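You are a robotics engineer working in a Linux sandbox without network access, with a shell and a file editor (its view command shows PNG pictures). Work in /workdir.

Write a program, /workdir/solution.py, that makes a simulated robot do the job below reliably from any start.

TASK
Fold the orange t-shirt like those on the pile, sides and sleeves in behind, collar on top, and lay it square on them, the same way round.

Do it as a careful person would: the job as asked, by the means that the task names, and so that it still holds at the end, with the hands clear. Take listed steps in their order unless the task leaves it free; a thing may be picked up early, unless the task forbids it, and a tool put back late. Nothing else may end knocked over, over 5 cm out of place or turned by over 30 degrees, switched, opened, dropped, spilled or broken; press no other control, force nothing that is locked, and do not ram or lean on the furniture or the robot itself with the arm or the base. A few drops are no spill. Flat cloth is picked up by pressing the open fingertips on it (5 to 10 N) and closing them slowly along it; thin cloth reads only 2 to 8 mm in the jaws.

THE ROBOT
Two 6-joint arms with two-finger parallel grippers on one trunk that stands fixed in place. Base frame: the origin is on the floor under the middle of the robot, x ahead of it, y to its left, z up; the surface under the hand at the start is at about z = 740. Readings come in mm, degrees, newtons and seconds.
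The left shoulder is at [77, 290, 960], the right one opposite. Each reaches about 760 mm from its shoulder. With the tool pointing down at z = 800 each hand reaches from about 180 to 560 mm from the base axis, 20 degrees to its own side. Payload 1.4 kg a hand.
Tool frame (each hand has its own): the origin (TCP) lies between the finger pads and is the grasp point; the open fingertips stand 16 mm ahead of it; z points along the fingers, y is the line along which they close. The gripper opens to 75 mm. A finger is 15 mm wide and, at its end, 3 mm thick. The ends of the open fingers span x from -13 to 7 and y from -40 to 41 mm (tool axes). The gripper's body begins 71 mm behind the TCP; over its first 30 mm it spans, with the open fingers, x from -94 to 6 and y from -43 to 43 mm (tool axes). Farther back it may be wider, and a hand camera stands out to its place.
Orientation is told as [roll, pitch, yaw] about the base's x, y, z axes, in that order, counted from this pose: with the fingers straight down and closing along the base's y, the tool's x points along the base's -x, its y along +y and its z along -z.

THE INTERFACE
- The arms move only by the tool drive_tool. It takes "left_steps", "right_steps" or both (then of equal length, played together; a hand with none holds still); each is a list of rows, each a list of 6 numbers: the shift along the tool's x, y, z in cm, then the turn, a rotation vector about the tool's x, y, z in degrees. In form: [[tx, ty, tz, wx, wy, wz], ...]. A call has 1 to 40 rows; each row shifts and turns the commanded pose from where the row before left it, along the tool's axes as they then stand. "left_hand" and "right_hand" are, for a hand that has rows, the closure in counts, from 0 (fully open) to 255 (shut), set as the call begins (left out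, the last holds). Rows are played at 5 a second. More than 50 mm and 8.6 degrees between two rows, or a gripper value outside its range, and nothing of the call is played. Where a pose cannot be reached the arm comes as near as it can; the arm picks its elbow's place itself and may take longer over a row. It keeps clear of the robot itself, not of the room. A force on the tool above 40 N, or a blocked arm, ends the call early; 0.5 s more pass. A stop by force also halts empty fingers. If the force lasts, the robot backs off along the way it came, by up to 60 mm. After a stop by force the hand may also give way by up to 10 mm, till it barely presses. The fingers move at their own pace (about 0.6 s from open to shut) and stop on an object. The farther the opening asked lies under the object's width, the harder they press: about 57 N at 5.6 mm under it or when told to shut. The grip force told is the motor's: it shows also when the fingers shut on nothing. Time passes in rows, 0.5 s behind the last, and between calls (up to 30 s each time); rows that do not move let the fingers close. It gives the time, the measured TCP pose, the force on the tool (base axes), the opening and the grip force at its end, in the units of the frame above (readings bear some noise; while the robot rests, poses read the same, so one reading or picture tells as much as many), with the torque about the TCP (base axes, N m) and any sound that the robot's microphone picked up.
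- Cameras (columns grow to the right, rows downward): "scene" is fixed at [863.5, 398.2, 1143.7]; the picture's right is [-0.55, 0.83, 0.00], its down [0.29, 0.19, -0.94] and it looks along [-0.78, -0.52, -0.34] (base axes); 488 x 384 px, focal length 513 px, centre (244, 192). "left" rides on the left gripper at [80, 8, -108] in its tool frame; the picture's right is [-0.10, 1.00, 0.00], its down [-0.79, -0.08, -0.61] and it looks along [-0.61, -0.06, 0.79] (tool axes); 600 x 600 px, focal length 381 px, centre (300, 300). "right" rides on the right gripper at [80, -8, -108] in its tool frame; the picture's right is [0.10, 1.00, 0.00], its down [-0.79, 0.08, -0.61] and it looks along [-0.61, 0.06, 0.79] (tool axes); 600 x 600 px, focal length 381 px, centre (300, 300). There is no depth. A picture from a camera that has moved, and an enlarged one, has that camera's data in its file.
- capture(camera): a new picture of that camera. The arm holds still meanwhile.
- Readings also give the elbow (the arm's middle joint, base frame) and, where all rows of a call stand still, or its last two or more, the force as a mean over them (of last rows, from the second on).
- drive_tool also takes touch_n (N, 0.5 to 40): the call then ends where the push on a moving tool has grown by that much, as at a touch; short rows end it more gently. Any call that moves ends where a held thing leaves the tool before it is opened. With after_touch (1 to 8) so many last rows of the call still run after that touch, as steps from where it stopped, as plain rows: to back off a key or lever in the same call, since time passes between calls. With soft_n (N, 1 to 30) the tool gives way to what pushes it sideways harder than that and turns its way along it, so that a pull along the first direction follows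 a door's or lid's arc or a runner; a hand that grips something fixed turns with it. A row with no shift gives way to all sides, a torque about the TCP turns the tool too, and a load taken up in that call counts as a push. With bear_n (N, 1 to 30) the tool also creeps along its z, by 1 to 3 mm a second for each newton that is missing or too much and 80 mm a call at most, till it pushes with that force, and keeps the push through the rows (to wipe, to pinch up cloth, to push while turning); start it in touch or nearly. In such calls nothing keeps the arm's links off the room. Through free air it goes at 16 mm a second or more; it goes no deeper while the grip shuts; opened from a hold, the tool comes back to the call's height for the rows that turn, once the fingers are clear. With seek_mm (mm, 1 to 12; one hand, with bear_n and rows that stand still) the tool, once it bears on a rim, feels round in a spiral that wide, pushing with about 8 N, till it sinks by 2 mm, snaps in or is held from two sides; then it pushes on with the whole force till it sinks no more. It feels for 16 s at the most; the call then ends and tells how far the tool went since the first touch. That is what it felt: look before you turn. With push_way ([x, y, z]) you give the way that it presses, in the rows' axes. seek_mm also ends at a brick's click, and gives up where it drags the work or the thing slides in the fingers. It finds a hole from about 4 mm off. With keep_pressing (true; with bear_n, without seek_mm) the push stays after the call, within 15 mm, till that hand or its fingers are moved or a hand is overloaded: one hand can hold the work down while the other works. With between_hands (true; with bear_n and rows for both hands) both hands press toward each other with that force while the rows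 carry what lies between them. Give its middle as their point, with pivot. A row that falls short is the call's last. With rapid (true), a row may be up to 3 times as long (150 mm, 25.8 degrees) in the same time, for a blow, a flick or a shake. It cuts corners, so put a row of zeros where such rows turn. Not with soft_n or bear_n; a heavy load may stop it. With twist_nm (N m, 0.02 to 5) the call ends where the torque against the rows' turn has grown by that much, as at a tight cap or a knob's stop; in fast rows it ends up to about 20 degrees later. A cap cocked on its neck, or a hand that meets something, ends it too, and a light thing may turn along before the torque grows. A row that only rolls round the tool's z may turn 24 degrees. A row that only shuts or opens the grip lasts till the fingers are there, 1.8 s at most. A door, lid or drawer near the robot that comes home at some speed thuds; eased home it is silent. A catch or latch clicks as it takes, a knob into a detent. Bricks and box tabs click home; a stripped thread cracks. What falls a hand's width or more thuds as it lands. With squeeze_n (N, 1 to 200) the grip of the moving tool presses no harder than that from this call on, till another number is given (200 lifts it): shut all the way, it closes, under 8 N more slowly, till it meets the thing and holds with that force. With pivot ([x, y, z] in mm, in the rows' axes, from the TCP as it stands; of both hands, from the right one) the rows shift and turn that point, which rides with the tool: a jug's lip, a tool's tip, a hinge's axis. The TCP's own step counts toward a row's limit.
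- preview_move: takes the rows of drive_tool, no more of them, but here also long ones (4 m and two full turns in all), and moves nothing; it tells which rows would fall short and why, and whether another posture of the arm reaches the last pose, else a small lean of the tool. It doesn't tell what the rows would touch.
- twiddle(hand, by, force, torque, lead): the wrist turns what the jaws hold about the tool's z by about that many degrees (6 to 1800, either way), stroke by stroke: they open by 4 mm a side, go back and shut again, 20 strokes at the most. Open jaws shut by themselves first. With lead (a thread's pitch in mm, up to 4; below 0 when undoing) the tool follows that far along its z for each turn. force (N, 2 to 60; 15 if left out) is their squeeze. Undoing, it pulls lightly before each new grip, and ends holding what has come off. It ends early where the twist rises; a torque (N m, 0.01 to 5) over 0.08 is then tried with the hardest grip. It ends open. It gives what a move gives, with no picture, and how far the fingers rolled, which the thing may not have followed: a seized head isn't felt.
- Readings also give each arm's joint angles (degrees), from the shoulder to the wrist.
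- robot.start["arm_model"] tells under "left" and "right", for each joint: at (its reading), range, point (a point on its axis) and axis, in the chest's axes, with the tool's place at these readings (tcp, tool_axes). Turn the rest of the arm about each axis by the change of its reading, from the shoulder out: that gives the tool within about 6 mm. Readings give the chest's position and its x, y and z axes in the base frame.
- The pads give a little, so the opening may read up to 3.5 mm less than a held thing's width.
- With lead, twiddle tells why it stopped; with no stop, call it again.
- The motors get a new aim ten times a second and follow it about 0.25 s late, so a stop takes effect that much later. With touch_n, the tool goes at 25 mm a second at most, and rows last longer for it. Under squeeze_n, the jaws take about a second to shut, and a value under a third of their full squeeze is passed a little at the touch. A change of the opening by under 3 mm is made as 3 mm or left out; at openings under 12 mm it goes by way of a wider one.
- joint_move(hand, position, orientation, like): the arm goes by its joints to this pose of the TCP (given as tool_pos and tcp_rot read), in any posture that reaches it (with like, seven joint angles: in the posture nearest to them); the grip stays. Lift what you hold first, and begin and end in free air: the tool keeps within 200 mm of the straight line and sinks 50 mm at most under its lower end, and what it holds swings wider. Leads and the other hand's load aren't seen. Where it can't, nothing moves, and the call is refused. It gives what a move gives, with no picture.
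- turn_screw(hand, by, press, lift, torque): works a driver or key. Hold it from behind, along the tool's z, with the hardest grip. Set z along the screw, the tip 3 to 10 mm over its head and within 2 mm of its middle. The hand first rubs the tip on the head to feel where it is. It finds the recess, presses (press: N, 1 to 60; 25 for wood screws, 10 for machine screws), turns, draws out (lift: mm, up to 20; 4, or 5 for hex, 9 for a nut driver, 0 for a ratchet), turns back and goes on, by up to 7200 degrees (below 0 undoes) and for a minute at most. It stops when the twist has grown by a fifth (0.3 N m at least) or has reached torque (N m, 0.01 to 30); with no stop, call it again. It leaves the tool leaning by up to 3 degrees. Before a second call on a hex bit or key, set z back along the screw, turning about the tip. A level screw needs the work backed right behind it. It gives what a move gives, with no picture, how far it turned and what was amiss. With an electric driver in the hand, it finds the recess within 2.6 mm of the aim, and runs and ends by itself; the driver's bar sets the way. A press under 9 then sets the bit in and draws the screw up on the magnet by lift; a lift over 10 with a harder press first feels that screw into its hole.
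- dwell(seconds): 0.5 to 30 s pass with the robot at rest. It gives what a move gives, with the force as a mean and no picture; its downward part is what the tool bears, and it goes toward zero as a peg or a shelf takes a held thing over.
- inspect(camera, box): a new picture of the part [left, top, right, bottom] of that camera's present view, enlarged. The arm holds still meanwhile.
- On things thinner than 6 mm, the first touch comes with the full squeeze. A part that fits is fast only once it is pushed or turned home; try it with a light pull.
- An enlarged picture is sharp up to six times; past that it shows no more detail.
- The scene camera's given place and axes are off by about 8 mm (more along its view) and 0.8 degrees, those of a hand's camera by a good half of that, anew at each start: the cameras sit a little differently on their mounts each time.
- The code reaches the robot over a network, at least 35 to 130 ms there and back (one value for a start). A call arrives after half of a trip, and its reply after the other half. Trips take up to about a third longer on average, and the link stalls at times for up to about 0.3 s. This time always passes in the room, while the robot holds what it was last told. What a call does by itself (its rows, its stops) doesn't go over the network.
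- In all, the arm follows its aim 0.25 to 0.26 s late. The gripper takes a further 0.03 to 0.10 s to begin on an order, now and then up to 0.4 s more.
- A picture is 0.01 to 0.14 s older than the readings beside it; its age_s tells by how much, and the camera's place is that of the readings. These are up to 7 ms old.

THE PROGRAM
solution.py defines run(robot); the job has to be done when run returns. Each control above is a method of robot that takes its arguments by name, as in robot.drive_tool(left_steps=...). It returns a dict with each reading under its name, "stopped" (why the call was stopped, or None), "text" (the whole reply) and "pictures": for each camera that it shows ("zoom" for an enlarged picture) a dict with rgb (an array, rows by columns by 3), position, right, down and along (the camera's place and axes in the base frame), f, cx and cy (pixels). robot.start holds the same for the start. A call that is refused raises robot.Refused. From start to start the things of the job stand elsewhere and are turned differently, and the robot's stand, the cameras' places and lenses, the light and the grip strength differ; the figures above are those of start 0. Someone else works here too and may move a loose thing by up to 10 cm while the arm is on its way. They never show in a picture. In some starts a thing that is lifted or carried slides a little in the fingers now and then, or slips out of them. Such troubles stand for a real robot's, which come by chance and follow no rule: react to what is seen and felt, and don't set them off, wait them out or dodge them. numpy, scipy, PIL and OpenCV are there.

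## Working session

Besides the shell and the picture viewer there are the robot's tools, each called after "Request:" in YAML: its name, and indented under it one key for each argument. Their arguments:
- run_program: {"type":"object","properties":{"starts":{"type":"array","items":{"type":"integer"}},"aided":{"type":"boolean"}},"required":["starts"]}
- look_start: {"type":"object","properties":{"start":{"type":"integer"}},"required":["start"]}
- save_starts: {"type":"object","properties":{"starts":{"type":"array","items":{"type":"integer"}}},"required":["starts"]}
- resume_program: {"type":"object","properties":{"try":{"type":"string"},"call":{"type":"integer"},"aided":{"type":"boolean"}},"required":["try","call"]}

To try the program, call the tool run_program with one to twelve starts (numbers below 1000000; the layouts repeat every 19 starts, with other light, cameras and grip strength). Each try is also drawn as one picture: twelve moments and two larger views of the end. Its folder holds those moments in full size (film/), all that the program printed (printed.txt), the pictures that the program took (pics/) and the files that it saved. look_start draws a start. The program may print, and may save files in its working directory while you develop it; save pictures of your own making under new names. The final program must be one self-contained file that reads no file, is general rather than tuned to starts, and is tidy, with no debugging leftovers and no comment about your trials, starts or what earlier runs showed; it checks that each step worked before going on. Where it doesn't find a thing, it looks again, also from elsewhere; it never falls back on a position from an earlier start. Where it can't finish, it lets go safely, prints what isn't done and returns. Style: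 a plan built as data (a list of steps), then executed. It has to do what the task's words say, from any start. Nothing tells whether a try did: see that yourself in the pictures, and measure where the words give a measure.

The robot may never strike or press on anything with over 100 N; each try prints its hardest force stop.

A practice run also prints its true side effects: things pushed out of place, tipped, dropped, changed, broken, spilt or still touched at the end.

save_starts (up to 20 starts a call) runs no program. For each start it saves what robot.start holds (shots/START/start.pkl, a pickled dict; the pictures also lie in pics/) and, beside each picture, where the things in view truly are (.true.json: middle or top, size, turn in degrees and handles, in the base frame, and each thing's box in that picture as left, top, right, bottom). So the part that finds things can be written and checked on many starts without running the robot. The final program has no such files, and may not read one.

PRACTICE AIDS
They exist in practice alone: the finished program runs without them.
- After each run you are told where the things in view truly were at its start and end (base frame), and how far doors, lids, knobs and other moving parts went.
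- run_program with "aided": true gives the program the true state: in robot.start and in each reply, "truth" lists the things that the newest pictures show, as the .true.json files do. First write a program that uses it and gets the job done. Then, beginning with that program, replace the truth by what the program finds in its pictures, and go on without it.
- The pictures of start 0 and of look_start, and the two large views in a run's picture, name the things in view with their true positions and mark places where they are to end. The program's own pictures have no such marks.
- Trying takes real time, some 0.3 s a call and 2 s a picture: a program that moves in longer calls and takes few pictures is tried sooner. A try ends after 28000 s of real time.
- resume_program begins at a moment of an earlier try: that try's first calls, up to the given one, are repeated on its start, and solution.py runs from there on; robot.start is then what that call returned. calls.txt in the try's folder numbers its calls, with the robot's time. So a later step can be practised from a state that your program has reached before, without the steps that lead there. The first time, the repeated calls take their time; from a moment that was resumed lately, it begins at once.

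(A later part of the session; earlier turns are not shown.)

```bash
cd /workdir; cat src/carry.py src/shirt.py
```

```text
# ---------------------------------------------------------------- handling cloth

STIFFNESS = np.array([100.0, 100.0, 135.0, 50.0, 35.0, 35.0])      # of the joints, N m a radian
PINCH_FORCE, LEAST_CLOTH = 6.5, 0.7
PARKED = np.array([-70.0, -22.0, 100.0, 78.0, 90.0, 0.0])


def shifted(hand, joints, shift):
    place, axes = pose_of(hand, joints)
    return joints_for(hand, place + shift, axes)


def pressed(hand, joints, force):
    """The joint angles to ask for, so that the soft arm presses down with that force at this pose."""
    rise = (pose_of(hand, joints + np.eye(6) * 0.1)[0] - pose_of(hand, joints)[0])[:, 2] / math.radians(0.1) / 1000
    return joints - np.degrees(rise * force / STIFFNESS)


def miss_of(rig, hand):
    """What the hand lacks of the place that it was sent to."""
    return np.clip(pose_of(hand, rig.joints(hand))[0] - rig.tip(hand), -15, 15)


def holds_cloth(rig, hand):
    return LEAST_CLOTH < rig.width(hand) < 17.0


def check_hold(rig, hands):
    for hand in hands:
        if not holds_cloth(rig, hand):
            raise Trouble(f"the {hand} hand holds no cloth")


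def pinch(rig, goals):
    """Presses the open fingertips on the cloth and shuts them."""
    rig.follow({hand: shifted(hand, joints, 24 * UP)[None] for hand, joints in goals.items()})
    aims = {hand: shifted(hand, joints, miss_of(rig, hand) * [1, 1, 0.6]) for hand, joints in goals.items()}
    rig.play({hand: np.array([shifted(hand, joints, 16 * UP), shifted(hand, joints, 5 * UP),
                              pressed(hand, joints, PINCH_FORCE / 2), pressed(hand, joints, PINCH_FORCE)])
              for hand, joints in aims.items()})
    rig.set_fingers(goals, 0.0, 4)
    rig.play({hand: np.array([aims[hand], shifted(hand, joints, 10 * UP)]) for hand, joints in goals.items()})
    check_hold(rig, goals)


def pinch_margin(hand, places, yaw=None):
    """Roughly how far the places lie within the hand's reach for a pinch with about that yaw."""
    twist = 0.0 if yaw is None else np.abs(wrap(yaw - outward(hand, places), 180)) - 15
    reach = np.interp(twist, [0, 30, 45, 60, 75, 90], [665, 648, 622, 592, 548, 518])
    from_trunk = trunk_distance(at_height(places, 860.0)) - 105
    return np.minimum(reach - distance(hand, places), np.minimum(from_trunk, distance(hand, places) - 200))


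def station(places, heights, care=0.0):
    """A stop on the hands' way, as their middle, the line between them and how much their yaw matters there."""
    heights = heights if isinstance(heights, dict) else dict.fromkeys(places, heights)
    ends = [at_height(places[hand], heights[hand]) for hand in HANDS if hand in places]
    line = ends[0] - ends[-1]
    return np.r_[np.mean(ends, 0), heading(line), norm(line[:2]), line[2], care]


def abreast(middle, angle, width):
    return {hand: middle + SIDE[hand] * way(angle) * width / 2 for hand in HANDS}


class Carry:
    """The way of one or both hands through stations, with the fingers closing across the line between them.

    It begins with a pinch at the first station, unless the hands hold on already at the joint angles `held`.
    """

    def __init__(self, stations, floor, hands=HANDS, held=None):
        self.stations = stations = np.array(stations)
        stations[:, 3] = np.unwrap(stations[:, 3], period=360)
        legs = np.abs(np.diff(stations, axis=0))
        self.marks = np.r_[0, np.cumsum(np.ceil((norm(legs[:, :3]) + legs[:, 4] / 2) / 90 + legs[:, 3] / 40 + 1e-6))].astype(int)
        way_points = np.column_stack([np.interp(np.arange(self.marks[-1] + 1), self.marks, column) for column in stations.T])
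        half = at_height(way(way_points[:, 3]) * way_points[:, 4:5], way_points[:, 5]) / 2
        paths = {hand: np.c_[way_points[:, :3] + SIDE[hand] * half, way_points[:, [3, 6]]] for hand in hands}
        plans, trouble = [], None
        for lead_in, pinches in [({hand: paths[hand][:1] for hand in hands}, [])] if held else self.approaches(paths):
            try:
                tracks, cost = plan_tracks({hand: np.vstack([lead_in[hand], path[1:], path[-1] + [0, 0, 55, 0, 0]])
                                            for hand, path in paths.items()}, floor, held)
            except Trouble as refusal:
                trouble = refusal
                continue
            plans.append((cost, tracks, pinches))
            if stations[0, 4] > 240:
                break
        if not plans:
            raise trouble
        self.cost, self.tracks, self.pinches = min(plans, key=lambda plan: plan[0])
        self.marks += self.pinches[-1][0] if self.pinches else 0
        self.at = self.marks[0] if self.pinches else -1

    @staticmethod
    def approaches(paths):
        """Waypoints up to the first station, and who pinches at which: together, or in turn."""
        hover = np.array([0, 0, 55, 0, 0])
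        yield {hand: [path[0] + hover, path[0]] for hand, path in paths.items()}, [(1, tuple(paths))]
        for first in paths if len(paths) == 2 else ():
            second, loose = OTHER[first], np.array([1, 1, 1, 1, 0.05])
            here, there = paths[first][0], paths[second][0]
            waiting = [there * loose + [0, SIDE[second] * aside, height, 0, 0] for aside, height in ((150, 150), (150, 150), (50, 90))]
            yield ({first: [here + hover, here] + [here * loose + [0, 0, 10, 0, 0]] * 3,
                    second: waiting + [there + hover, there]}, [(1, (first,)), (4, (second,))])

    def pick_up(self, rig, opening):
        rig.travel({hand: self.tracks[hand][0] if hand in self.tracks else PARKED for hand in HANDS}, opening)
        done = 0
        for index, hands in self.pinches:
            if index > done + 1:
                rig.follow({hand: track[np.r_[done + 1:index, index - (hand in hands)]] for hand, track in self.tracks.items()})
            pinch(rig, {hand: self.tracks[hand][index] for hand in hands})
            done = index

    def go_to(self, rig, stop, speed=TRAVEL_SPEED):
        rig.follow({hand: track[self.at + 1:self.marks[stop] + 1] for hand, track in self.tracks.items()}, speed)
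        self.at = self.marks[stop]
        check_hold(rig, self.tracks)

    def lay_down(self, rig, opening=24.0):
        self.go_to(rig, -1)
        rig.set_fingers(self.tracks, opening, 2)
        rig.follow({hand: track[-1:] for hand, track in self.tracks.items()})


def first_carry(options, *arguments):
    """The first of several lists of stations that the arms can follow."""
    trouble = Trouble("there is no way to take hold of the shirt")
    for stations in options:
        try:
            return Carry(stations, *arguments)
        except Trouble as refusal:
            trouble = refusal
    raise trouble


# ---------------------------------------------------------------- the shirt as seen from above
# Places on a shirt are (down, side): mm from the collar's tips toward the hem, and to the left of its middle.

def mirrored(half):
    half = np.array(half, float)
    return np.vstack([half, half[::-1] * [1, -1]])


OUTLINE = mirrored([[11, 0], [9, 38], [0, 54], [15, 66], [48, 134], [114, 248], [187, 200], [174, 161], [424, 157]])
EYE = np.array([[101.0, 33.0], [131.0, 46.5], [131.0, 18.0]])
PRINT = [EYE, EYE * [1, -1], mirrored([[135, 0], [147, 6.5]]),
         mirrored([[164, 14], [171, 25], [160, 35], [153, 55], [183, 38], [192, 16], [183, 9]])]
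PRINT_MIDDLE, MIDDLE = np.array([150.0, 0.0]), np.array([212.0, 0.0])
RIM_STEP, PRINT_FOUND = 5.0, 0.62


class Frame:
    """A shirt's own axes on the table; the heading points toward its collar."""

    def __init__(self, place, angle, own=(0.0, 0.0)):
        self.angle, self.up, self.left = float(angle), way(angle), across(way(angle))
        self.axes = np.array([-self.up, self.left])
        self.origin = np.asarray(place, float)[:2] - np.asarray(own) @ self.axes

    def place(self, own):
        return self.origin + np.asarray(own, float) @ self.axes

    def own(self, places):
        return (np.asarray(places)[..., :2] - self.origin) @ self.axes.T


def find_print(ink, chart):
    """The frame in which the chest print matches the dark pixels best, and how well (0 to 1)."""
    def stencil(angle, step):
        patch = Chart((-75 - step / 2,) * 2, (72, 72), step)
        frame = Frame((0, 0), angle, PRINT_MIDDLE)
        return blur(sum(patch.fill(frame.place(shape)) for shape in PRINT), 2.0 / step)

    def best_of(image, high, step, angles):
        found = []
        for angle in angles:
            mark = stencil(angle, step)
            score = 2 * cv2.matchTemplate(image, mark, cv2.TM_CCORR) / (
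                cv2.matchTemplate(image ** 2, np.ones_like(mark), cv2.TM_CCORR) + (mark ** 2).sum())
            found.append((score.max(), angle, high - 72 - step * np.array(np.unravel_index(score.argmax(), score.shape))))
        return max(found, key=lambda one: one[0])

    image, high = np.pad(blur(ink, 2.0 / chart.step), 100), chart.high + 100 * chart.step
    _, angle, place = best_of(image[::3, ::3], high, 3 * chart.step, range(0, 360, 8))
    row, column = np.maximum((high - place - 82) / chart.step, 0).astype(int)
    size = int(168 / chart.step)
    score, angle, place = best_of(image[row:row + size, column:column + size], high - chart.step * np.array([row, column]),
                                  chart.step, angle + np.arange(-7, 7.1, 0.5))
    return Frame(place, wrap(angle), PRINT_MIDDLE), float(score)


def rim_of(mask, chart):
    """Points round a mask's outer edge, evenly spaced, and the outward normal at each."""
    contour = max(cv2.findContours(mask.astype(np.uint8), cv2.RETR_EXTERNAL, cv2.CHAIN_APPROX_NONE)[0], key=len)
    line = ndimage.gaussian_filter1d(chart.place(contour[:, 0]), 3.0 / chart.step, axis=0, mode="wrap")
    length = np.r_[0.0, np.cumsum(norm(np.diff(line, axis=0)))]
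    points = np.column_stack([np.interp(np.arange(0, length[-1], RIM_STEP), length, column) for column in line.T])
    return points, -across(unit(np.roll(points, -1, 0) - np.roll(points, 1, 0)))


def turned(points, angle):
    return points @ np.array([way(angle), across(way(angle))])


class Outline:
    """Fits the outline of a flat shirt to the rim of one that may be partly folded."""

    def __init__(self):
        self.chart = chart_around((0, 0), 360)
        flat = self.chart.fill(Frame((0, 0), 0, MIDDLE).place(OUTLINE))
        self.points, self.normals = rim_of(flat, self.chart)
        self.beyond = ndimage.distance_transform_edt(~flat)

    def guesses(self, rim, normals):
        found = []
        for angle in range(0, 360, 5):
            here, there = np.nonzero(normals @ turned(self.normals, angle).T > 0.94)
            shifts = rim[here] - rim.mean(0) - turned(self.points, angle)[there]
            votes, edges, _ = np.histogram2d(*shifts.T, 80, [[-240, 240]] * 2)
            votes = blur(votes, 1.0)
            for peak in np.argwhere((votes == cv2.dilate(votes, disc(5))) & (votes > 0.75 * votes.max())):
                found.append((votes[tuple(peak)], Frame(rim.mean(0) + edges[peak] + 3, angle, MIDDLE)))
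        return [frame for _, frame in sorted(found, key=lambda guess: -guess[0])[:50]]

    def fit(self, rim, normals, guess):
        """The frame near the guess in which the rim follows the outline best, and the length that does."""
        tree, place, angle = cKDTree(np.c_[rim, 25 * normals]), guess.place(MIDDLE), guess.angle
        for tolerance in (16.0, 12.0, 9.0, 9.0):
            arms = turned(self.points, angle)
            gap, nearest = tree.query(np.c_[place + arms, 25 * turned(self.normals, angle)])
            weight, normal = np.exp(-0.5 * (gap / tolerance) ** 2), normals[nearest]
            slopes = np.c_[normal, np.radians(dot(across(arms), normal))]
            change = np.linalg.solve(slopes.T * weight @ slopes + 3 * np.eye(3),
                                     slopes.T * weight @ dot(rim[nearest] - place - arms, normal))
            place, angle = place + change[:2], angle + change[2]
        stray = np.clip((self.chart.read(self.beyond, turned(rim - place, -angle)) - 25) / 50, 0, 1).sum()
        return Frame(place, wrap(angle), MIDDLE), RIM_STEP * (weight.sum() - stray)


class Cloth:
    """One patch of orange cloth in a top view."""

    def __init__(self, view, mask):
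        self.view, self.chart, self.mask = view, view.chart, mask
        self.rim, self.normals = rim_of(mask, self.chart)
        self.area = mask.sum() * self.chart.step ** 2
        self.middle = self.chart.place(np.argwhere(mask).mean(0)[::-1])
        self.print_frame, self.print_score = find_print(mask & view.ink, self.chart)
        self.front_up = self.print_score > PRINT_FOUND
        outline = Outline()
        guesses = [self.print_frame] if self.front_up else outline.guesses(self.rim, self.normals)
        self.frame, self.fit = max((outline.fit(self.rim, self.normals, guess) for guess in guesses), key=lambda fit: fit[1])

    def unseen_rim(self):
        return self.rim[~self.chart.read(self.view.seen, self.rim + 8 * self.normals)]

    def inset(self, depth):
        """Points that lie that far inside the rim."""
        inner = cv2.distanceTransform(self.mask.astype(np.uint8), cv2.DIST_L2, 5) * self.chart.step > depth
        return np.vstack([rim_of(part, self.chart)[0] for part in parts_of(inner, self.chart, 200)])

    def span(self, frame, axis, at):
        """Where the cloth begins and ends along one axis of a frame, on a line at that value of the other."""
        own = np.moveaxis(np.meshgrid(np.arange(-330.0, 520.0), at + np.arange(-8, 9, 4)), 0, -1)
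        inside = self.chart.read(self.mask, frame.place(own[..., ::-1] if axis else own))
        return np.median([line[on, 0][[0, -1]] if on.any() else [np.nan] * 2 for line, on in zip(own, inside)], 0)

    def ends(self, side):
        return self.span(self.frame, 0, side)

    def edge(self, side, down):
        """How far the cloth reaches out to one side (1 or -1)."""
        return side * self.span(self.frame, 1, down)[int(side > 0)]


def patches_of(view, table):
    """Masks of the patches of cloth on the table, largest first."""
    solid = cv2.morphologyEx(view.cloth.astype(np.uint8), cv2.MORPH_CLOSE, disc(14 / view.chart.step)) > 0
    mask = (view.cloth | solid & ~view.table) & (table.inside(view.chart.places()) > -6)
    return parts_of(cv2.morphologyEx(mask.astype(np.uint8), cv2.MORPH_OPEN, disc(2)), view.chart, 6000)


class Pile:
    """The folded shirts: a box in the frame of the top one's print."""

    def __init__(self, shots, guess, table, table_z):
        self.bottom, self.top = table_z, table_z + 35.0
        for _ in range(2):
            sightings = self.sightings(shots, guess)
            if not sightings:
                raise Trouble("the pile is not to be seen")
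            self.top += self.rise(sightings)
        self.frame = self.sightings(shots, guess)[0][1]
        view, below = (TopView(shots, chart_around(guess, 260), z) for z in (self.top - 4, table_z + 8))
        view.table |= below.table
        view.cloth &= ~view.table
        face = Cloth(view, max(patches_of(view, table), key=lambda mask: view.chart.read(mask, self.frame.place(PRINT_MIDDLE))))
        self.box = np.array([np.mean([face.span(self.frame, 0, side) for side in (-50, 50)], 0),
                             np.mean([face.span(self.frame, 1, down) for down in (60, 120, 180)], 0)])

    def sightings(self, shots, guess):
        """The camera's place and the print's frame for each shot that shows it, from the nearest on."""
        found = []
        for shot in sorted(shots, key=lambda shot: norm(shot.position[:2] - guess)):
            view = TopView([shot], chart_around(guess, 220), self.top)
            near_cloth = cv2.morphologyEx(view.cloth.astype(np.uint8), cv2.MORPH_CLOSE, disc(20)) > 0
            frame, score = find_print(view.ink & near_cloth, view.chart)
            if score > PRINT_FOUND:
                found.append((shot.position, frame))
        return found

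    def rise(self, sightings):
        """How far above the assumed top the lines of sight to the print meet."""
        spots = np.array([frame.place(PRINT_MIDDLE) for _, frame in sightings])
        lenses = np.array([lens for lens, _ in sightings])
        slants = (lenses[:, :2] - spots) / (lenses[:, 2:] - self.top)
        slants -= slants.mean(0)
        return -(slants * spots).sum() / ((slants ** 2).sum() + 0.01)

    def follow(self, shots):
        """Takes note if the shots show that the pile has been shifted."""
        for _, frame in self.sightings(shots, self.middle)[:1]:
            shift, turn_by = norm(frame.place(PRINT_MIDDLE) - self.frame.place(PRINT_MIDDLE)), abs(wrap(frame.angle - self.frame.angle))
            if shift < 130 and turn_by < 30 and (shift > 10 or turn_by > 4):
                self.frame = frame

    @property
    def middle(self):
        return self.frame.place(self.box.mean(1))

    @property
    def size(self):
        return np.ptp(self.box, axis=1)

    def corners(self, margin):
        level = self.frame.place(grid(*(self.box + [-margin, margin])))
        return np.vstack([at_height(level, self.bottom), at_height(level, self.top)])

    def gap(self, places):
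        """How far the places lie outside the pile."""
        out = np.abs(self.frame.own(places) - self.box.mean(1)) - self.size / 2
        return norm(np.maximum(out, 0)) + np.minimum(out.max(-1), 0)

    def floor(self, places):
        return np.where(self.gap(places) < 30, self.top, self.bottom)
```

```bash
cd /workdir; cat src/rig.py src/look.py; cat dev/hooks.py dev/harness.py dev/mk.sh dev/sum.sh dev/last.sh dev/views.py
```

```text
# ---------------------------------------------------------------- moving

class Trouble(Exception):
    """A step did not work out; the plan decides how to go on."""


ROW_TIME, ROW_TURN, TRAVEL_SPEED = 0.2, 7.4, 210.0
FRICTION_LAG = np.array([0.17, 0.55, 0.35, 0.25, 0.35, 0.35])
ARMS_GAP, TRUNK_GAP, FLOOR_GAP = 60.0, 42.0, 9.0
TWISTS_AND_LEANS = grid(np.arange(-180, 180, 15), [-62, -45, -30, -15, 0, 8, 16, 24, 31, 38, 44, 55, 67, 80, 95, 110])
BULKY = np.r_[4:15, 18, 19]                   # the balls from the forearm on, without the fingers


def through(points, pieces=12):
    """A finely drawn polyline through the given points."""
    points = np.asarray(points, float)
    ticks = np.linspace(0, len(points) - 1, (len(points) - 1) * pieces + 1)
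    return np.column_stack([np.interp(ticks, np.arange(len(points)), column) for column in points.T])


def rows_of(tracks, speed):
    """Resamples finely drawn joint tracks into rows that all hands play together."""
    span = 0.0
    for hand, track in tracks.items():
        place, axes = pose_of(hand, track, TCP)
        turned = norm(turn_of(axes[:-1].transpose(0, 2, 1) @ axes[1:]))
        span = np.maximum(span, np.maximum(norm(np.diff(place, axis=0)) / (speed * ROW_TIME), turned / ROW_TURN))
    clock = np.r_[0.0, np.cumsum(span + 1e-6)]
    ticks = np.linspace(0, clock[-1], math.ceil(clock[-1]) + 1)[1:]
    return {hand: np.column_stack([np.interp(ticks, clock, q) for q in track.T]) for hand, track in tracks.items()}


class Postures:
    """The ways in which a hand can reach a waypoint: x, y, z, the wanted yaw and how much that matters."""

    def __init__(self, hand, waypoint, floor):
        twist, lean = TWISTS_AND_LEANS.T
        joints = joints_for(hand, waypoint[:3], attitude(waypoint[3] + twist, lean))
        fits = np.flatnonzero(slack(joints) > 4.0)
        spheres = balls(hand, joints[fits])[:, BULKY]
        room = np.minimum((spheres[..., 2] - BALL_RADII[BULKY] - floor(spheres)).min(1) - FLOOR_GAP,
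                          trunk_gap(hand, joints[fits]) - TRUNK_GAP)
        fits = fits[room > 0]
        if not len(fits):
            raise Trouble(f"the {hand} hand cannot reach {np.round(waypoint[:3])}")
        self.joints = joints[fits]
        self.spheres = balls(hand, self.joints)[:, 2:].astype(np.float32)
        strain = 0.1 * (lean[fits] / 45) ** 2 + 0.5 / slack(self.joints)
        self.costs = [strain + waypoint[4] * (wrap(twist[fits] + flip) / 45) ** 2 for flip in (0, 180)]

    def gaps(self, other):
        apart = cdist(self.spheres.reshape(-1, 3), other.spheres.transpose(1, 0, 2).reshape(-1, 3))
        apart = (apart.reshape(self.spheres.shape[:2] + (-1,)) - BALL_RADII[2:, None]).min(1)
        return (apart.reshape(len(apart), -1, len(other.joints)) - BALL_RADII[2:, None]).min(1)

    def steps_from(self, other):
        return (cdist(self.joints, other.joints, "sqeuclidean") / 45 ** 2).astype(np.float32)


def plan_tracks(paths, floor, start=None):
    """The cheapest joint tracks along the hands' waypoints that keep the arms apart, and their cost."""
    options = [[Postures(hand, waypoint, floor) for waypoint in path] for hand, path in paths.items()]
    for hand, line in zip(paths if start else (), options):
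        line[0].costs = [cost + (norm(line[0].joints - start[hand]) / 20) ** 2 for cost in line[0].costs]
    crowding = [np.maximum(0, ARMS_GAP - both[0].gaps(both[1])) ** 2 / 12 if len(both) == 2 else 0.0
                for both in zip(*options)]
    steps = [[after.steps_from(before) for before, after in zip(line, line[1:])] for line in options]
    best = None
    for flips in np.ndindex((2,) * len(paths)):
        totals = []
        for k, both in enumerate(zip(*options)):
            total = totals[-1] if k else 0.0
            if k and len(both) == 1:
                total = (steps[0][k - 1] + total).min(1)
            elif k:
                rows, columns = (np.argsort(total.min(axis))[:40] for axis in (1, 0))
                total = (steps[0][k - 1][:, rows, None] + total[np.ix_(rows, columns)]).min(1)
                total = (total[:, :, None] + steps[1][k - 1].T[columns]).min(1)
            totals.append(total + crowding[k] + sum(np.ix_(*(one.costs[flip] for one, flip in zip(both, flips)))))
        if best is None or totals[-1].min() < best[-1].min():
            best = totals
    picks = []
    for k in reversed(range(len(best))):
        onward = sum(np.ix_(*(line[k][pick] for line, pick in zip(steps, picks[0])))) if picks else 0.0
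        picks.insert(0, np.unravel_index((best[k] + onward).argmin(), best[k].shape))
    tracks = {hand: np.array([one.joints[pick[i]] for one, pick in zip(options[i], picks)]) for i, hand in enumerate(paths)}
    if len(tracks) == 2 and arms_gap({hand: through(track, 3) for hand, track in tracks.items()}).min() < ARMS_GAP - 12:
        raise Trouble("the arms would be in each other's way")
    return tracks, best[-1].min()


class Rig:
    """The robot, moved in calibrated coordinates."""

    def __init__(self, robot):
        self.robot, self.reply = robot, robot.start
        self.calibration = Calibration()
        self.order, self.aim, self.trend = {}, {}, {}
        self.take_readings_as_orders(HANDS)

    @property
    def table_z(self):
        return self.calibration.table_z

    def read_pose(self, hand):
        axes = Rotation.from_euler("xyz", self.reply[hand + "_tcp_rot"], degrees=True).as_matrix() @ DOWN
        return np.array(self.reply[hand + "_tool_pos"], float), axes

    def read_joints(self, hand):
        return joints_for(hand, *self.read_pose(hand), TCP)

    def corrected(self, hand, joints):
        return joints + self.calibration.joint_error(hand, joints)

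    def joints(self, hand):
        """The true joint angles that the hand was last sent to."""
        return self.corrected(hand, self.aim[hand])

    def held(self, hands):
        return {hand: self.joints(hand) for hand in hands}

    def tip(self, hand):
        return pose_of(hand, self.corrected(hand, self.read_joints(hand)))[0]

    def width(self, hand):
        return self.reply[hand + "_gripper_width"]

    def force(self, hand):
        return np.array(self.reply.get(hand + "_mean force", self.reply[hand + "_ft_force"]), float)

    def take_readings_as_orders(self, hands):
        for hand in hands:
            self.order[hand], self.aim[hand], self.trend[hand] = self.read_pose(hand), self.read_joints(hand), np.zeros(6)

    def step_to(self, hand, joints):
        """The row that takes the hand's order to true joint angles, ahead of friction."""
        error = self.calibration.joint_error
        aim = joints - error(hand, joints - error(hand, joints))
        self.trend[hand], self.aim[hand] = np.clip(self.trend[hand] + aim - self.aim[hand], -1, 1), aim
        place, axes = self.order[hand]
        goal = pose_of(hand, np.clip(aim + FRICTION_LAG * self.trend[hand], LOW, HIGH), TCP)
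        shift, turned = axes.T @ (goal[0] - place), turn_of(axes.T @ goal[1])
        share = 1 / max(1, norm(shift) / 49.8, norm(turned) / 8.55)
        self.order[hand] = place + axes @ shift * share, axes @ turn(turned * share)
        return (np.r_[shift / 10, turned] * share).tolist()

    def drive(self, steps, opening=None, **options):
        """Plays rows; False if one of them fell short."""
        for hand, rows in steps.items():
            options[hand + "_steps"] = rows
            if opening is not None:
                options[hand + "_hand"] = int(round(255 * (1 - opening / FULL_OPENING)))
        try:
            self.reply = self.robot.drive_tool(**options)
            fault = self.reply["stopped"]
        except self.robot.Refused as refusal:
            fault = str(refusal)
        short = any("out of reach" in key for key in self.reply)
        if fault or short:
            self.take_readings_as_orders(steps)
        if fault:
            raise Trouble(f"a move was cut short: {fault}")
        return not short

    def play(self, rows, opening=None, **options):
        """Drives the hands through rows of joint angles, going on past a row that falls a little short."""
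        count, first, shortfalls = len(next(iter(rows.values()))), 0, 0
        while first < count:
            batch = {hand: joints[first:first + 40] for hand, joints in rows.items()}
            if self.drive({hand: [self.step_to(hand, q) for q in batch[hand]] for hand in rows}, opening, **options):
                first += 40
                continue
            shortfalls += 1
            first += 1 + sum(norm(batch[hand] - self.joints(hand)) for hand in rows).argmin()
            if shortfalls > 5:
                raise Trouble("the arms cannot follow their way")

    def follow(self, tracks, speed=TRAVEL_SPEED, opening=None, **options):
        """Drives the hands from where they are along tracks of joint angles."""
        tracks = {hand: through(np.vstack([self.joints(hand), track]), 6) for hand, track in tracks.items()}
        self.play(rows_of(tracks, speed), opening, **options)

    def travel(self, goals, opening=None):
        """Takes empty hands to joint angles, keeping clear of each other, the trunk and the cloth."""
        now = {hand: self.joints(hand) for hand in HANDS}
        end = {hand: goals.get(hand, now[hand]) for hand in HANDS}
        best = None
        for detours in grid(range(4), range(4)).astype(int):
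            tracks, gaps = {}, []
            for hand, detour in zip(HANDS, detours):
                middle = (now[hand] + end[hand]) / 2
                middle += ([0] * 6, [0, -12, -5, 0, 0, 0], [-18, -14, 0, 0, 0, 0], [-40, -25, 5, 0, 0, 0])[detour]
                tracks[hand] = through([now[hand], middle, end[hand]])
                low = (balls(hand, tracks[hand])[..., 2] - BALL_RADII).min(1)
                gaps += [trunk_gap(hand, tracks[hand]), 35.0 + low - min(low[0], low[-1], self.table_z + 110)]
            gaps.append(arms_gap(tracks) - 30.0)
            fault = sum(max(0.0, min(30.0, gap[0], gap[-1]) - gap.min()) for gap in gaps)
            if best is None or fault + detours.sum() < best[0]:
                best = fault + detours.sum(), tracks
            if best[0] < 1:
                break
        self.play(rows_of(best[1], TRAVEL_SPEED), opening)

    def set_fingers(self, hands, opening, rows):
        self.drive({hand: [[0.0] * 6] * rows for hand in hands}, opening)

    def shot_of(self, hand, picture):
        shot = Shot(hand, picture, self.read_joints(hand))
        shot.hide_balls(balls(OTHER[hand], self.read_joints(OTHER[hand])), BALL_RADII + 8)
        self.calibration.add(shot, self.width(hand) > FULL_OPENING - 1)
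        return shot

    def shoot(self, hand):
        return self.shot_of(hand, self.robot.capture(camera=hand)["pictures"][hand])


# ---------------------------------------------------------------- looking at the table

CAMERA_AXES = np.array([[0.0, -0.79, -0.61], [1.0, 0.0, 0.0], [0.0, -0.61, 0.79]])


def view_quality(hand, joints, spots):
    """How well the hand's camera would see each spot, from 0 to 1."""
    lens, axes = pose_of(hand, joints, LENS)
    rays = spots - lens[:, None]
    v = rays @ (axes @ turn([0, 0, 5.7 * SIDE[hand]]) @ CAMERA_AXES)
    x, y = v[..., 0] / np.maximum(v[..., 2], 1), v[..., 1] / np.maximum(v[..., 2], 1)
    seen = (np.abs(x) < 0.74) & (y > -0.74) & (y < -0.22 + np.maximum(np.abs(x) - 0.42, 0))
    return seen * (unit(rays)[..., 2] ** 2)


def viewpoint(rig, hand, spots, seen, other):
    """Joint angles from which the hand adds most to what is seen of the spots."""
    chance = np.random.default_rng(0)
    low, high = np.array([-100, -30, 45, 20, 35, -110]), np.array([85, 60, 120, 80, 145, 110])
    joints, now = chance.uniform(low, high, (1200, 6)), rig.joints(hand)
    for scatter in (12.0, 7.0, 4.0, 2.0):
        quality = view_quality(hand, joints, spots)
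        tip = pose_of(hand, joints)[0]
        score = (np.maximum(quality, seen) + 0.25 * quality).mean(1) - np.abs(joints - now).max(1) / 1500
        score -= np.maximum(0, rig.table_z + 200 - tip[:, 2]) / 100
        top = np.argsort(-score)[:250]
        gap = np.minimum(arms_gap({hand: joints[top], OTHER[hand]: other}), trunk_gap(hand, joints[top]))
        best = joints[top[np.argsort(np.maximum(0, 70 - gap) / 100 - score[top])[:25]]]
        joints = np.r_[best, np.clip(np.repeat(best, 20, 0) + chance.normal(0, scatter, (500, 6)), low, high)]
    return best[0]


ASIDE = np.array([-5.0, -22.0, 100.0, 78.0, 90.0, 0.0])
OVERLOOK = np.array([40.0, -15.0, 90.0, 80.0, 122.0, -110.0])


def look_at(rig, places):
    """One shot of the places from each hand."""
    spots = at_height(places, rig.table_z)
    first = min(HANDS, key=lambda hand: abs(distance(hand, spots.mean(0)) - 480))
    goals = {first: viewpoint(rig, first, spots, 0.0, ASIDE)}
    goals[OTHER[first]] = viewpoint(rig, OTHER[first], spots, view_quality(first, goals[first][None], spots), goals[first])
    rig.travel(goals, FULL_OPENING)
    return [rig.shoot(hand) for hand in HANDS]


def around(centre, radius):
    offsets = grid(np.linspace(-1, 1, 9), np.linspace(-1, 1, 9))
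    return np.asarray(centre)[:2] + offsets[norm(offsets) < 1.1] * radius


class TopView:
    """Shots joined into one view from straight above, leaving out what a box with the hidden corners covers."""

    def __init__(self, shots, chart, z, hidden=None):
        self.chart = chart
        self.rgb = np.zeros(chart.shape + (3,), np.uint8)
        self.table, self.cloth = np.zeros(chart.shape, bool), np.zeros(chart.shape, bool)
        best = np.zeros(chart.shape, np.float32)
        for shot in shots:
            steep = shot.steepness() * (True if hidden is None else ~shot.silhouette(hidden))
            kinds = np.dstack([*colours(shot.rgb), steep > 0]).astype(np.float32)
            rgb, steep, kinds = shot.laid_on(chart, z, shot.rgb, steep, kinds)
            inside = kinds[..., 2] > 0.99
            better = inside & (steep > best)
            self.rgb[better], best[better] = rgb[better], steep[better]
            self.cloth |= inside & (kinds[..., 0] > 0.5)
            self.table |= inside & (kinds[..., 1] > 0.5)
        self.cloth &= ~self.table
        self.seen = best > 0
        self.ink = self.seen & ~np.logical_or(*colours(self.rgb))


def chart_around(centre, radius, step=1.0):
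    return Chart(np.asarray(centre) - radius, np.asarray(centre) + radius, step)


def parts_of(mask, chart, least_area):
    """The connected parts of a mask with their holes filled, largest first."""
    contours = cv2.findContours(mask.astype(np.uint8), cv2.RETR_EXTERNAL, cv2.CHAIN_APPROX_NONE)[0]
    return [cv2.fillPoly(np.zeros(mask.shape, np.uint8), [contour], 1) > 0
            for contour in sorted(contours, key=cv2.contourArea, reverse=True)
            if cv2.contourArea(contour) * chart.step ** 2 > least_area]


class Table:
    """The table top, as far as it has been seen."""

    def __init__(self, shots, z):
        view = TopView(shots, TABLE_CHART, z)
        parts = parts_of(cv2.morphologyEx(view.table.astype(np.uint8), cv2.MORPH_OPEN, disc(4)), TABLE_CHART, 50000)
        if not parts:
            raise Trouble("the table is not to be seen")
        top = cv2.fillPoly(np.zeros(TABLE_CHART.shape, np.uint8), [cv2.convexHull(np.argwhere(parts[0].T))], 1)
        self.depth = (ndimage.distance_transform_edt(top) - ndimage.distance_transform_edt(1 - top)) * TABLE_CHART.step

    def inside(self, places):
        """How far the places lie inside the table's edge."""
        return TABLE_CHART.read(self.depth, places)


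# ---- dev hooks
START=int(os.getcwd().split('start')[-1].split('_')[0]) if 'start' in os.getcwd() else 0
VAR=START//19
class _P(pickle.Pickler):
    def persistent_id(s,o):
        if isinstance(o,type) and globals().get(o.__name__) is o and o.__module__==Rig.__module__: return ('cls',o.__name__)
        if isinstance(o,(Spy,Grain)): return ('none',)
class _U(pickle.Unpickler):
    def persistent_load(s,p): return globals()[p[1]] if p[0]=='cls' else None
def dump(o,f):
    import gzip
    with gzip.open(f,'wb',1) as g: _P(g).dump(o)
def undump(f):
    import gzip
    return _U(gzip.open(f)).load()
def save(job):
    r=job.rig.robot;c=job.rig.calibration;keep=[(s.rgb,s.clear) for s in c.shots];rp=job.rig.reply;job.rig.reply={k:v for k,v in rp.items() if k!='pictures'}
    for s in c.shots: s.rgb=None
    dump((job,r.calls,r.tr),f'state_{r.calls:03d}.pkl');job.rig.reply=rp
    for s,k in zip(c.shots,keep): s.rgb=k[0]
def load_state(run,call):
    job,calls,tr=undump(f'/workdir/runs/{run}/state_{call:03d}.pkl');c=job.rig.calibration
    for s in c.shots: s.rgb=cv2.imread(s.file)
    c.grains=[Grain(s,c.table_z) for s in c.shots];return job,calls,tr
def resume(robot,run,call):
    job,calls,tr=load_state(run,call);robot=job.rig.robot=Spy(robot);robot.calls=calls;robot.tr=tr;_RIG[0]=job.rig;_JOB[0]=job;return job
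_JOB=[None]
def hook(cls,name):
    def deco(f):
        old=getattr(cls,name);setattr(cls,name,lambda *a,**k:f(old,*a,**k))
    return deco
@hook(Rig,'shot_of')
def _(old,s,h,p):
    x=old(s,h,p);x.file=os.path.abspath(f'shot_{len(s.calibration.shots):03d}.png');cv2.imwrite(x.file,x.rgb);return x
@hook(Job,'__init__')
def _(old,s,robot):
    old(s,Spy(robot));_RIG[0]=s.rig;_JOB[0]=s
def draw(job,view,frame=None,name=''):
    im=view.rgb.copy();ch=view.chart;t=job.rig.robot.tr
    for p in grid(range(0,1000,100),range(-800,800,100)): cv2.drawMarker(im,tuple(ch.pixel(p).astype(int).tolist()),(0,0,255) if p[0]==500 and p[1]==0 else (0,0,0),0,8,2)
    if frame is not None: cv2.polylines(im,[ch.pixel(frame.place(OUTLINE)).astype(np.int32)],True,(0,0,255),1)
    if job.pile: cv2.polylines(im,[ch.pixel(job.pile.corners(0)[[0,1,3,2]]).astype(np.int32)],True,(255,255,0),1)
    if t:
        for i,p in enumerate(t['own_corners']+[t['neck']]): cv2.putText(im,'hHsSn'[i],tuple((ch.pixel(p)+[-5,5]).astype(int).tolist()),0,.6,(255,255,255),2)
    show(im,f'{job.rig.robot.calls}{name}')
@hook(Job,'look')
def _(old,s,*a):
    old(s,*a);c=s.shirt;t=s.rig.robot.tr or {}
    log('LOOK',s.rig.robot.calls,'mid',c.frame.place(MIDDLE),round(c.frame.angle),'fit',round(c.fit),'print',round(c.print_score,2),'area',c.area,'open',t.get('lies_open'),'top',t.get('top_z'),s.holds_used[-1:],s.folded,
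        *(['\n  ends',*[c.ends(b) for b in(-68,-54,0,54,68)],'edges',*[c.span(c.frame,1,a) for a in range(60,410,80)],'pr',c.frame.own(c.print_frame.place(PRINT_MIDDLE))] if c.front_up else []))
    draw(s,c.view,c.frame,(s.holds_used or [''])[-1].replace(' ',''));save(s)
@hook(Job,'survey')
def _(old,s):
    try: old(s)
    finally:
        p=s.pile
        if p: log('PILE',p.middle,p.frame.angle,p.box.ravel(),round(p.top,1),'table',round(s.z,1),'WORK',*((s.work_place.place(MIDDLE),s.work_place.angle) if s.work_place else ()))
        if not s.shirt: save(s)
@hook(Carry,'pick_up')
def _(old,s,rig,op):
    log('CARRY cost',round(float(s.cost),1),s.pinches)
    for i in s.marks: log('   ',*[np.round(stance_of(h,t[i])).astype(int) for h,t in s.tracks.items()])
    old(s,rig,op);log('PICKED',[rig.width(h) for h in s.tracks])
def peek(rig,cams=('scene',)):
    for c in cams: show(rig.robot.capture(camera=c)['pictures'][c]['rgb'],'p'+c[0])
def final_view(job):
    draw(job,TopView(job.final,chart_around(job.pile.middle,200,.5),job.pile.top+12),None,'final');log('FINAL',job.rig.robot.tr)
def go(job,limit=9,until=None):
    for _ in range(limit):
        act=Job.survey if job.shirt is None else Job.spread if not job.is_spread() else Job.fold_side if len(job.folded)<2 else Job.fold_and_lay
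        if act is until: break
        tag(f"{[k for k,v in vars(Job).items() if v is act]} real {time.time()-_T0:.0f}")
        try: act(job)
        except Trouble as e:
            log('TROUBLE',e)
            try: job.recover()
            except Trouble as e: log('TROUBLE in recover',e)
        if job.laid: final_view(job);break

# ---- dev harness
import pickle,time,os,traceback,builtins
np.set_printoptions(suppress=True,linewidth=200,precision=1)
_T0=time.time(); _N=[0]; _TAG=['']; _RIG=[None]
def log(*a):
    with open('log.txt','a') as f: builtins.print(*a,file=f)
def tag(t): _TAG[0]=t; log('##',t)
def stance_of(hand, joints):
    place, axes = pose_of(hand, joints)
    yaw = heading(axes[:, 1]) - 90.0
    yaw = outward(hand, place) + wrap(yaw - outward(hand, place))
    return np.r_[place, yaw, math.degrees(math.atan2(axes[:2, 2] @ way(yaw), -axes[2, 2]))]
class Spy:
    def __init__(s,robot):
        s.r=robot;s.Refused=robot.Refused;s.start=robot.start;s.last=robot.start;s.calls=0;s.tr=None;s.note(s.start)
    def note(s,r):
        for t in r.get('truth') or []:
            if t['name'].startswith('orange'): s.tr=t
    def drive_tool(s,**k):
        r=s.r.drive_tool(**k);s.last=r;s.calls+=1;s.note(r)
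        o=f"{s.calls} real {time.time()-_T0:.0f} sim {r['time_s']} {(r['stopped'] or '')[:90]}"
        for h in HANDS:
            if h+'_steps' in k:
                g=_RIG[0];g.reply=r
                o+=f" | {h[0]}{len(k[h+'_steps'])} {np.round(stance_of(h,g.corrected(h,g.read_joints(h)))).astype(int)} miss {np.round(pose_of(h,g.joints(h))[0]-g.tip(h)).astype(int)} F {g.force(h)} w {g.width(h)}"
        log(o,*[f'{a}={b}' for a,b in k.items() if a[:4] not in('left','righ')],*[f'{a}: {b}' for a,b in r.items() if not a.startswith(('left_','right_','chest')) and 'joints allow' not in a and a not in('stopped','text','time_s','truth','pictures')])
        return r
    def keep(s,r,cam,key):
        s.calls+=1;s.note(r)
        return r
    def capture(s,camera): return s.keep(s.r.capture(camera=camera),camera,camera)
    def inspect(s,camera,box): return s.keep(s.r.inspect(camera=camera,box=box),camera,'zoom')
    def joint_move(s,**k):
        r=s.r.joint_move(**k);s.last=r;s.calls+=1;s.note(r);log(s.calls,'joint_move',r['time_s'],r[k['hand']+'_tool_pos'],k);return r
    def dwell(s,**k):
        r=s.r.dwell(**k);s.last=r;s.calls+=1;s.note(r);return r
_V=[0]
def show(im,name=''):
    cv2.imwrite(f'view_{_V[0]:02d}_{name}.png',im[:,:,::-1]);_V[0]+=1
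cd /workdir; cat src/kin.py src/cal.py src/rig.py src/look.py src/shirt.py src/carry.py src/job.py dev/harness.py dev/hooks.py - > solution.py
# usage: sum.sh RUN  -> short log of each try
cd /workdir; for d in $(ls -d runs/$1* | sort -t t -k3 -n); do echo "=== $d"; grep -h "${2:-^LOOK\|^PILE\|^TROUBLE\|^PICKED\|^FINAL}" $d/log.txt | cut -c1-${W:-170}; done
# usage: last.sh size cols
cd /workdir/dev; d=$(ls -d ../runs/* | tail -1); cut -c1-${W:-230} $d/log.txt; python3 views.py $(basename $d) ${1:-400} ${2:-4} "${3:-view_*}"
# usage: views.py RUN size cols [pattern] [starts]
from u import *
run,S,C=sys.argv[1],int(sys.argv[2]),int(sys.argv[3]);pat=sys.argv[4] if len(sys.argv)>4 else 'view_*'
ims=[]
for d in sorted(glob.glob(f'/workdir/runs/{run}*'),key=lambda s:int(s.split('start')[-1].split('_')[0])):
    st=d.split('start')[-1]
    if len(sys.argv)>5 and st not in sys.argv[5].split(','): continue
    fs=sorted(f for p in pat.split(',') for f in glob.glob(d+'/'+p))
    for f in fs:
        im=cv2.imread(f)[:,:,::-1];k=S/max(im.shape[:2]);im=np.ascontiguousarray(cv2.resize(im,None,fx=k,fy=k,interpolation=cv2.INTER_AREA))
        cv2.putText(im,st+':'+os.path.basename(f)[5:-4],(3,12),0,.4,(255,255,255),1);ims.append(im)
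    if os.environ.get('ROWS'):
        while len(ims)%C: ims.append(ims[0]*0)
tile(ims,C)
```

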